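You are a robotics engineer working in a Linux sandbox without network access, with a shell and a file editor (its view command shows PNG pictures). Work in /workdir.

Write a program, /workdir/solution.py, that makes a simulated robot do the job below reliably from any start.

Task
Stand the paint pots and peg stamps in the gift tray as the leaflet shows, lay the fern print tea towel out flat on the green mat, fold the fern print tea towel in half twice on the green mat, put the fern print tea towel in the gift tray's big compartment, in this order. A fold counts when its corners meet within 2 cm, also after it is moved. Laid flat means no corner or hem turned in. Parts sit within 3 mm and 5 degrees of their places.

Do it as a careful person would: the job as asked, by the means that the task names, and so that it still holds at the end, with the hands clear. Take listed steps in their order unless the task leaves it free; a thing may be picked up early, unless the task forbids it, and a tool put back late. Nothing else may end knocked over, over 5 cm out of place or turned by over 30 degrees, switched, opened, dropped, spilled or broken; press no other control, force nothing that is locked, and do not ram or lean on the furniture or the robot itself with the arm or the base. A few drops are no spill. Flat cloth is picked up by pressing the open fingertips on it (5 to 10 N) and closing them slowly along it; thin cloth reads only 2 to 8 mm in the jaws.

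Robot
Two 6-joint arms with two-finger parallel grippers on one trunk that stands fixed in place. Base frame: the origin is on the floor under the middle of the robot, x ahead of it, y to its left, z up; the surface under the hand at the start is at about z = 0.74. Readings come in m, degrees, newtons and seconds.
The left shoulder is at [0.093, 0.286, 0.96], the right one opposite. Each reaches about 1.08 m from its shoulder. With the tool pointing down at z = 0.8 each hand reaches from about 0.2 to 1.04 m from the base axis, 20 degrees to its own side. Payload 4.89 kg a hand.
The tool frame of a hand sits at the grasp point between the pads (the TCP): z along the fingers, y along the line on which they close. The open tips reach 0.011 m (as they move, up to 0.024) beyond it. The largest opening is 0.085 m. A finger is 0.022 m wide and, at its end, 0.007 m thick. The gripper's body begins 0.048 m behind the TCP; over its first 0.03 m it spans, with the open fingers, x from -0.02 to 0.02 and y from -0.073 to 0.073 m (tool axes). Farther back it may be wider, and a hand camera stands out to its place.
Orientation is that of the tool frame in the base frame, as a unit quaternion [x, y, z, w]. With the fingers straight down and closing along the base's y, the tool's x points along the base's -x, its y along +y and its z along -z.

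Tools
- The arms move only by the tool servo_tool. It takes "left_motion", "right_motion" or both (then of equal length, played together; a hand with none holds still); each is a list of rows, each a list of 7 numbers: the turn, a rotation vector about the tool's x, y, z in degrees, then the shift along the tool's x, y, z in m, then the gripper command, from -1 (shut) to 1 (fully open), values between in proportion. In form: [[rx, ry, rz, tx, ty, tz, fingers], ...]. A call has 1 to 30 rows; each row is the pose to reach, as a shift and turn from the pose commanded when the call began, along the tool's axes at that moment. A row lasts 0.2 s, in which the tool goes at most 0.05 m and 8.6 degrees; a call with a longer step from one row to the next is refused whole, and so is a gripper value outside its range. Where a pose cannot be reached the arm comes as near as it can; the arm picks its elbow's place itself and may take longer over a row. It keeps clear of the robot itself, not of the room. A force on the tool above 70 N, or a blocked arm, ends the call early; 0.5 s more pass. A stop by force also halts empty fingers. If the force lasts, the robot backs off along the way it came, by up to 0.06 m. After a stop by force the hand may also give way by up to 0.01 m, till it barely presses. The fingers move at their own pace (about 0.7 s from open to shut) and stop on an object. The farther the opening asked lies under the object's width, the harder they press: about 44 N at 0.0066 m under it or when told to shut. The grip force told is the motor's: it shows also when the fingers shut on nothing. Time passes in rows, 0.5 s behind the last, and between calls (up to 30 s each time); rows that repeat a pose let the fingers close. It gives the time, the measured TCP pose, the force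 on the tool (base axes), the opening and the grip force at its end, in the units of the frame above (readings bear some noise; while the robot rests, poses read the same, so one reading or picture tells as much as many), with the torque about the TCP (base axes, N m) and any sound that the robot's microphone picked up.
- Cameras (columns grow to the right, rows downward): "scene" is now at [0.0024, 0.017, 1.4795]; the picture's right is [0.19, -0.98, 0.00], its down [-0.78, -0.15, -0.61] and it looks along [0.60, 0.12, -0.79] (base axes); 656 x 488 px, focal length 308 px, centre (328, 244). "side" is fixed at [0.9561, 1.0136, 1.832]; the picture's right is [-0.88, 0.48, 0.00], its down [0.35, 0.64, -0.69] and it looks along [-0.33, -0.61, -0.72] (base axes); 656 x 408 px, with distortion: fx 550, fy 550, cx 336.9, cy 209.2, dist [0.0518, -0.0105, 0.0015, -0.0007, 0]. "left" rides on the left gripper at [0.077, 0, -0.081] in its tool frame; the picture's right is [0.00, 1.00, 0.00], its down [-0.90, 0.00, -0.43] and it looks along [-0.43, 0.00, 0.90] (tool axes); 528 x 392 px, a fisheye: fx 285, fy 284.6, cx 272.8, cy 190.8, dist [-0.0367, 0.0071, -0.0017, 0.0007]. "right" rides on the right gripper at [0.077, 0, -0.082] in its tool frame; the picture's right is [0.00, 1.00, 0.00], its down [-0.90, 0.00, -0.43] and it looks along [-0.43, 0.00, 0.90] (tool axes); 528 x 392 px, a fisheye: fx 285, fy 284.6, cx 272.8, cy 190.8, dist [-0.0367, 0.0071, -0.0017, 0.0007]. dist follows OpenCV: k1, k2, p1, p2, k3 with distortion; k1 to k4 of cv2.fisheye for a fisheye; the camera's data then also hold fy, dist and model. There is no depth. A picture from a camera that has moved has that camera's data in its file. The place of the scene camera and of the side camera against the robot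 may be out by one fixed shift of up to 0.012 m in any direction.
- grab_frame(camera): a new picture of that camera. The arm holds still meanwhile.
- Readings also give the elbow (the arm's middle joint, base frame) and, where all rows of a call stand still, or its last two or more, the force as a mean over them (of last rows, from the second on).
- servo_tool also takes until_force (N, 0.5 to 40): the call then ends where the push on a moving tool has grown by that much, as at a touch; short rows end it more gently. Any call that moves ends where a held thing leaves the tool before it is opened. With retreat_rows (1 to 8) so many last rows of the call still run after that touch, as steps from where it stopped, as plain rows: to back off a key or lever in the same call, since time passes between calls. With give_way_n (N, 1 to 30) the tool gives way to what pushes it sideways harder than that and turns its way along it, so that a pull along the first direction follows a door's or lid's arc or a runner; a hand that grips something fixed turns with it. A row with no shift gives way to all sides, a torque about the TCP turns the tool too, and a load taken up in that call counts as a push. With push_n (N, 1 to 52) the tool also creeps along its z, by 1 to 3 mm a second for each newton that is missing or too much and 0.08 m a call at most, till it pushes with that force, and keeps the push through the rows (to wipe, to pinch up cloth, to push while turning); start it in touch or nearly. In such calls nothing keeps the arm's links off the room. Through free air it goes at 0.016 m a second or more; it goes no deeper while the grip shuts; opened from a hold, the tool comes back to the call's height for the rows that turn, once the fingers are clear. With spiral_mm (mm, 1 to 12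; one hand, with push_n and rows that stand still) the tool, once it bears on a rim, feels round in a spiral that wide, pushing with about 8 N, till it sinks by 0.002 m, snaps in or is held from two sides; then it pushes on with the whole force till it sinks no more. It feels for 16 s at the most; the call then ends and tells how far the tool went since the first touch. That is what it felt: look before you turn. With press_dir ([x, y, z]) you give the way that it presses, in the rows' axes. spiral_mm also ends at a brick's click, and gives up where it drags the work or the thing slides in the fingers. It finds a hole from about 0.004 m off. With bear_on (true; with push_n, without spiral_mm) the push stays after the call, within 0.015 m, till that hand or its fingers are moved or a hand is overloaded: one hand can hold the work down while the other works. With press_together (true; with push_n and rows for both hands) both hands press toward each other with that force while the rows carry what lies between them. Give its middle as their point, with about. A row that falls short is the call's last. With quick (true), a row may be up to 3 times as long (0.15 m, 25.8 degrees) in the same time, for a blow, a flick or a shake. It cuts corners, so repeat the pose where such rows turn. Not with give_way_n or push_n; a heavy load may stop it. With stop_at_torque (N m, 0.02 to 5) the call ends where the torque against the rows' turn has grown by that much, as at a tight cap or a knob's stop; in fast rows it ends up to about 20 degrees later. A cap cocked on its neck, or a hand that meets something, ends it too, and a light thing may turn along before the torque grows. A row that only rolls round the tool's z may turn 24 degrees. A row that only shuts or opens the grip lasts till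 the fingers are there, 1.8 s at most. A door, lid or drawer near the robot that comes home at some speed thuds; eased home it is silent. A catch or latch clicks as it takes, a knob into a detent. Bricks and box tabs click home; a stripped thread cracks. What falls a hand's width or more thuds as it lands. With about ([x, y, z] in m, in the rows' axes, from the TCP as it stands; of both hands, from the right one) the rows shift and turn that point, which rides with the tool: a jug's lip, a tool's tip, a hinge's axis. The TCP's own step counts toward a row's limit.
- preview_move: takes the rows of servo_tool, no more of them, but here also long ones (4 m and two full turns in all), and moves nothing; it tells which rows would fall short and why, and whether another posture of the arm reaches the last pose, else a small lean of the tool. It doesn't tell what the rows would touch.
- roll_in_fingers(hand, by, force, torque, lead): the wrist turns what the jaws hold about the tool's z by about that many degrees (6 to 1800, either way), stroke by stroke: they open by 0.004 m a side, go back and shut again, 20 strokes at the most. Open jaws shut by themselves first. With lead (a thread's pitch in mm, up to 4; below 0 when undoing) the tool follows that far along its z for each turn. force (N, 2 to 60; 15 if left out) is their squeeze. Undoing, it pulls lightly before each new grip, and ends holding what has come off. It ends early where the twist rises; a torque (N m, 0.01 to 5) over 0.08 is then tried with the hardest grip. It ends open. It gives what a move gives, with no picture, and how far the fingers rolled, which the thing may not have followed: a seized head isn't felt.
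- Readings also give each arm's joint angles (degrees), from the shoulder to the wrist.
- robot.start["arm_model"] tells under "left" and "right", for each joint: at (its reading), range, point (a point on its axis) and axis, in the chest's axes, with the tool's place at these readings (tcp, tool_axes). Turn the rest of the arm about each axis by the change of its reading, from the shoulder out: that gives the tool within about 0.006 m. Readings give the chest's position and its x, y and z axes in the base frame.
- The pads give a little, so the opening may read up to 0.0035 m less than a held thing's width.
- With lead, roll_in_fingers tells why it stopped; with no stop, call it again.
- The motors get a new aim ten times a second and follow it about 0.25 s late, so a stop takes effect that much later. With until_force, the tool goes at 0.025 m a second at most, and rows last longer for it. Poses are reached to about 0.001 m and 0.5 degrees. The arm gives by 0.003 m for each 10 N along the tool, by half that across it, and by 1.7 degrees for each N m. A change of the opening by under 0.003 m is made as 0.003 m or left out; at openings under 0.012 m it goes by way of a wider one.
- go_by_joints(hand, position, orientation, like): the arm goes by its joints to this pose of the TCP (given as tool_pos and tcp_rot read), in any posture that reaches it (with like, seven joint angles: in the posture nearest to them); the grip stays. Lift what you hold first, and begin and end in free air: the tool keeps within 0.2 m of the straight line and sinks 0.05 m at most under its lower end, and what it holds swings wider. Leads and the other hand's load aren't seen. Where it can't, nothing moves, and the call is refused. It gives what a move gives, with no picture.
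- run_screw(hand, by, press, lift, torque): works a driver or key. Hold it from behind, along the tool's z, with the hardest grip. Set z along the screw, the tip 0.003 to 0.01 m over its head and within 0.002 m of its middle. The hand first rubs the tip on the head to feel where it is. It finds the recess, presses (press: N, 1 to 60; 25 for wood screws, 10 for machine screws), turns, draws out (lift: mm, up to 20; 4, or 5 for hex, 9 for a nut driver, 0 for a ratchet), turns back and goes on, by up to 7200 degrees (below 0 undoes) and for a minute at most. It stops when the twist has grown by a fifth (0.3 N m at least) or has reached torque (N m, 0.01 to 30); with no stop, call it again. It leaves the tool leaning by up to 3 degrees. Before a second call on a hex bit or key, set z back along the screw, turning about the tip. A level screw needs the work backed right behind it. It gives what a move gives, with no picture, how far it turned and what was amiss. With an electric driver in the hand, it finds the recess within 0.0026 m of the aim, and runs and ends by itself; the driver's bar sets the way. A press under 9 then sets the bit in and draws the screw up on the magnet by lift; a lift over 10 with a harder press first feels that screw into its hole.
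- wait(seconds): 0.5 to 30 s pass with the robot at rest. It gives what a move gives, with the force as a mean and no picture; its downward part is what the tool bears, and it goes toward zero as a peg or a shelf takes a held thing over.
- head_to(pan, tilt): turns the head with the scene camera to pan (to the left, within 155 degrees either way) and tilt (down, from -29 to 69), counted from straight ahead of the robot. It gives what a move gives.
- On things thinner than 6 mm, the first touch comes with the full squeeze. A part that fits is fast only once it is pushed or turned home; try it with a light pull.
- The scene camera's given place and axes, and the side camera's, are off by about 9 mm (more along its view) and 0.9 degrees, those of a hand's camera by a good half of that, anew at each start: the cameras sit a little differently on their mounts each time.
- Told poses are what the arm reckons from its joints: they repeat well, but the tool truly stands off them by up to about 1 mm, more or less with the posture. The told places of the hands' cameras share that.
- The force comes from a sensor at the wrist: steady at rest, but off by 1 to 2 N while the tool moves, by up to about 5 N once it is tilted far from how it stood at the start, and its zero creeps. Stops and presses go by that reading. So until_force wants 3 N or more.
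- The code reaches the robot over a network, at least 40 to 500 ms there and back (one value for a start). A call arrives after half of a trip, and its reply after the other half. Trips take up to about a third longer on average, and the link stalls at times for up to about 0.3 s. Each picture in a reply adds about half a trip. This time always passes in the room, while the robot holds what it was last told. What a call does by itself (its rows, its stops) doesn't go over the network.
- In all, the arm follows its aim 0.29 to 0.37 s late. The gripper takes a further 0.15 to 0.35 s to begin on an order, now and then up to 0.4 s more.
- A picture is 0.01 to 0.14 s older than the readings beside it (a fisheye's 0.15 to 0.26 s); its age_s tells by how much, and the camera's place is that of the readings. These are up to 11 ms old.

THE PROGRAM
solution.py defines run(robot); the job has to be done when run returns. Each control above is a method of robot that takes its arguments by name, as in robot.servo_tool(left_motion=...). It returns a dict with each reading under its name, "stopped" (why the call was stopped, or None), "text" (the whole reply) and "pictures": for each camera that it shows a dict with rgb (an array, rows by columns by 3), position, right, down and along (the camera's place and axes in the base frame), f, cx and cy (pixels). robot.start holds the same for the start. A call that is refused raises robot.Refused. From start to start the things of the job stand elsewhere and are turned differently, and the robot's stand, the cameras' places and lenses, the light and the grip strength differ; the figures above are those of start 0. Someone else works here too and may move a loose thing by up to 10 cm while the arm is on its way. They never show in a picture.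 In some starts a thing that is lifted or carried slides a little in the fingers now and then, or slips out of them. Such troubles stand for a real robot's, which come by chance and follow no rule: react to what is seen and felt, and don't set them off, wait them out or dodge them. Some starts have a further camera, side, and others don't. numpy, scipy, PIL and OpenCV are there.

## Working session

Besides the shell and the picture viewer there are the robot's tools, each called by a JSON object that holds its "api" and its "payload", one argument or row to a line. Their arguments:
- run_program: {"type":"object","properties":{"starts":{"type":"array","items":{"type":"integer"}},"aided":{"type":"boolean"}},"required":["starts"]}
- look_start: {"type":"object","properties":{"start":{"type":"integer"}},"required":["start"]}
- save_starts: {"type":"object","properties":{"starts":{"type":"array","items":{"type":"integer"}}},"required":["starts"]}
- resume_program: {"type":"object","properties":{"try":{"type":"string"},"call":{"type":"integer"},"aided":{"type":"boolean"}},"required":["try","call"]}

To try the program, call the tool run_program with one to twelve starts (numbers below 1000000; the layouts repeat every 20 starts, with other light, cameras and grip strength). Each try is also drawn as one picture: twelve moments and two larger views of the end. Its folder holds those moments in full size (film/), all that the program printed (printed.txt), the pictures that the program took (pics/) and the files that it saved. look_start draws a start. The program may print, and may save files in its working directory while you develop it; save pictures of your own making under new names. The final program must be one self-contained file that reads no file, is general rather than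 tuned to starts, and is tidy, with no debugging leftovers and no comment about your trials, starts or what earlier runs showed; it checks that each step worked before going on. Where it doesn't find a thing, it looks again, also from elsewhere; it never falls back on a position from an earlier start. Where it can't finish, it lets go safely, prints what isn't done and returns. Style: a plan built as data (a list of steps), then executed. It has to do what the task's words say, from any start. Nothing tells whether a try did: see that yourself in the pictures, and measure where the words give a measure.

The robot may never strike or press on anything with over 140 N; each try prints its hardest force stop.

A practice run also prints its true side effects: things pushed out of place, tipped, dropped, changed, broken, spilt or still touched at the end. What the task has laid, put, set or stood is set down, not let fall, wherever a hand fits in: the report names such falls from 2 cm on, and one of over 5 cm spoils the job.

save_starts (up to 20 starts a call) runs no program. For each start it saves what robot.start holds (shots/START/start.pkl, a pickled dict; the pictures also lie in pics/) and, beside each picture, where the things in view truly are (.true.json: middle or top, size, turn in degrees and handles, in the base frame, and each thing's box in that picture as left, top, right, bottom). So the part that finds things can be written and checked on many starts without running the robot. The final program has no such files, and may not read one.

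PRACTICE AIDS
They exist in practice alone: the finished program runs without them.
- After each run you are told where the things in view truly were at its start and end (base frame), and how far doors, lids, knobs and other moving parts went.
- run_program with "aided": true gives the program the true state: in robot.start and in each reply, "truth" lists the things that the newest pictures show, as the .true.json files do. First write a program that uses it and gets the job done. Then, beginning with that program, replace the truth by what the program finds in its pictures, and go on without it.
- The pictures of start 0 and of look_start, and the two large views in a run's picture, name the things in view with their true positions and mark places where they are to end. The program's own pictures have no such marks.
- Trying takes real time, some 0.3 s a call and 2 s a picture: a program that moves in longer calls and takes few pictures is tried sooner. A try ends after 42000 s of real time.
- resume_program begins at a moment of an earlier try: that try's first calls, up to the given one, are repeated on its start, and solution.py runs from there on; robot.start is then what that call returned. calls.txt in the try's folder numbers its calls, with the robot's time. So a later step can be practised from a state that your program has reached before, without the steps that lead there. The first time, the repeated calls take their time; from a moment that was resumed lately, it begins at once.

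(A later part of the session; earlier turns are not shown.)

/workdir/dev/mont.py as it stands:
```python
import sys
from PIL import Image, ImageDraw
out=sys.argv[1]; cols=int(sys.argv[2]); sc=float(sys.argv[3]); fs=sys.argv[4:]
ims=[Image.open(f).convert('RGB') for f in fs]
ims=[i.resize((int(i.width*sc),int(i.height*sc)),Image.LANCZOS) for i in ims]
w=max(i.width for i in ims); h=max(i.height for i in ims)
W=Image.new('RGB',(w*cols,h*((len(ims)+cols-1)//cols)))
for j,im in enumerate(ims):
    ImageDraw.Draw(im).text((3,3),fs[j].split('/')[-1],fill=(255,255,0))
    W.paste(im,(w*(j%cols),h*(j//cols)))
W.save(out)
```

```bash
cd /workdir; grep -v "pic p\|shift\|stop:\| area " runs/072_start64/log.txt | cut -c1-200; cd runs/072_start64; python ../../dev/mont.py ../../dev/m.png 4 0.75 p006_left.png p007_left.png p008_left.png p009_left.png p015_left.png p016_left.png p017_left.png p018_left.png
```

```text
[ 440.0 c0] resumed 068_start64:263 440.0 {}
[ 446.9 c6] CYCLE 0.038 0.03 ab 6 cd 11 bc 14 da 8 ac 14 bd 12 a(676,49,1) b(681,52,2) c(681,41,11) d(677,41,1) [133.2 145.4 209.4 227.7]
[ 461.7 c15]   slid a(522,52,1) b(526,54,1) c(525,44,11) d(522,44,1)
[ 467.8 c18]   dipped 24 a(522,52,1) b(526,54,1) c(525,44,11) d(522,44,1)
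[ 469.8 c20]   lifted a(522,52,1) b(526,54,1) c(525,44,11) d(522,44,1)
[ 479.5 c22]   shut 0.0053 a(506,56,1) b(511,59,1) c(509,48,11) d(507,48,1)
[ 485.1 c25]   hangs 0.0045 [180. 184. 177. 179.] ab 10 cd 23 bc 13 da 8 ac 19 bd 13
[ 510.1 c40]   laid ab 11 cd 18 bc 12 da 7 ac 15 bd 17 a(605,63,2) b(616,60,1) c(613,55,12) d(599,60,1)
[ 510.1 c40] CYCLE 0.038 0.03 ab 11 cd 18 bc 12 da 7 ac 15 bd 17 a(605,63,2) b(616,60,1) c(613,55,12) d(599,60,1) [136.3 137.2 203.4 213.3]
[ 523.6 c49]   slid a(503,73,2) b(514,70,1) c(510,65,12) d(498,70,1)
[ 529.3 c52]   dipped 24 a(503,73,2) b(514,70,1) c(510,65,12) d(498,70,1)
[ 531.3 c54]   lifted a(503,73,2) b(514,70,1) c(511,65,12) d(498,70,1)
[ 536.5 c56]   shut 0.004 a(505,70,2) b(511,67,2) c(507,63,12) d(500,67,1)
[ 541.9 c59]   hangs 0.0035 [244. 190. 184. 241.] ab 59 cd 67 bc 13 da 8 ac 69 bd 58
[ 566.7 c74]   laid ab 24 cd 31 bc 6 da 12 ac 22 bd 33 a(592,79,4) b(614,72,11) c(610,74,15) d(582,72,2)
```

View /workdir/dev/m.png

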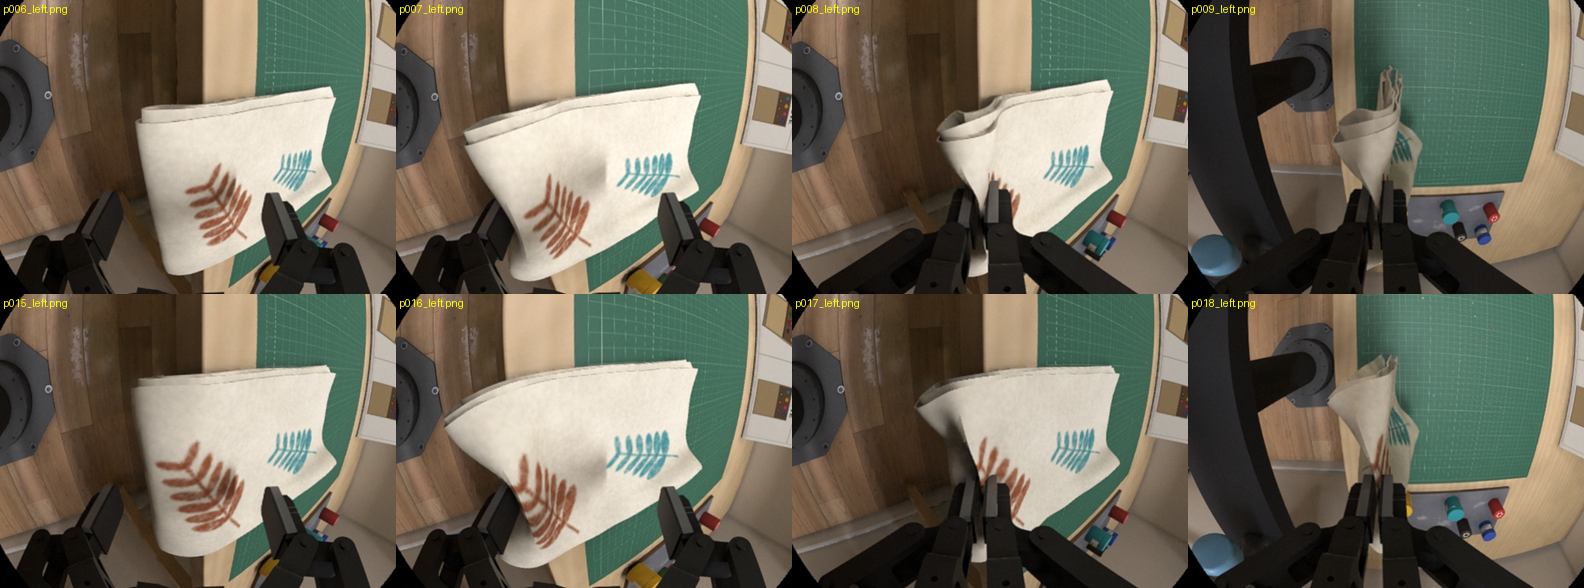

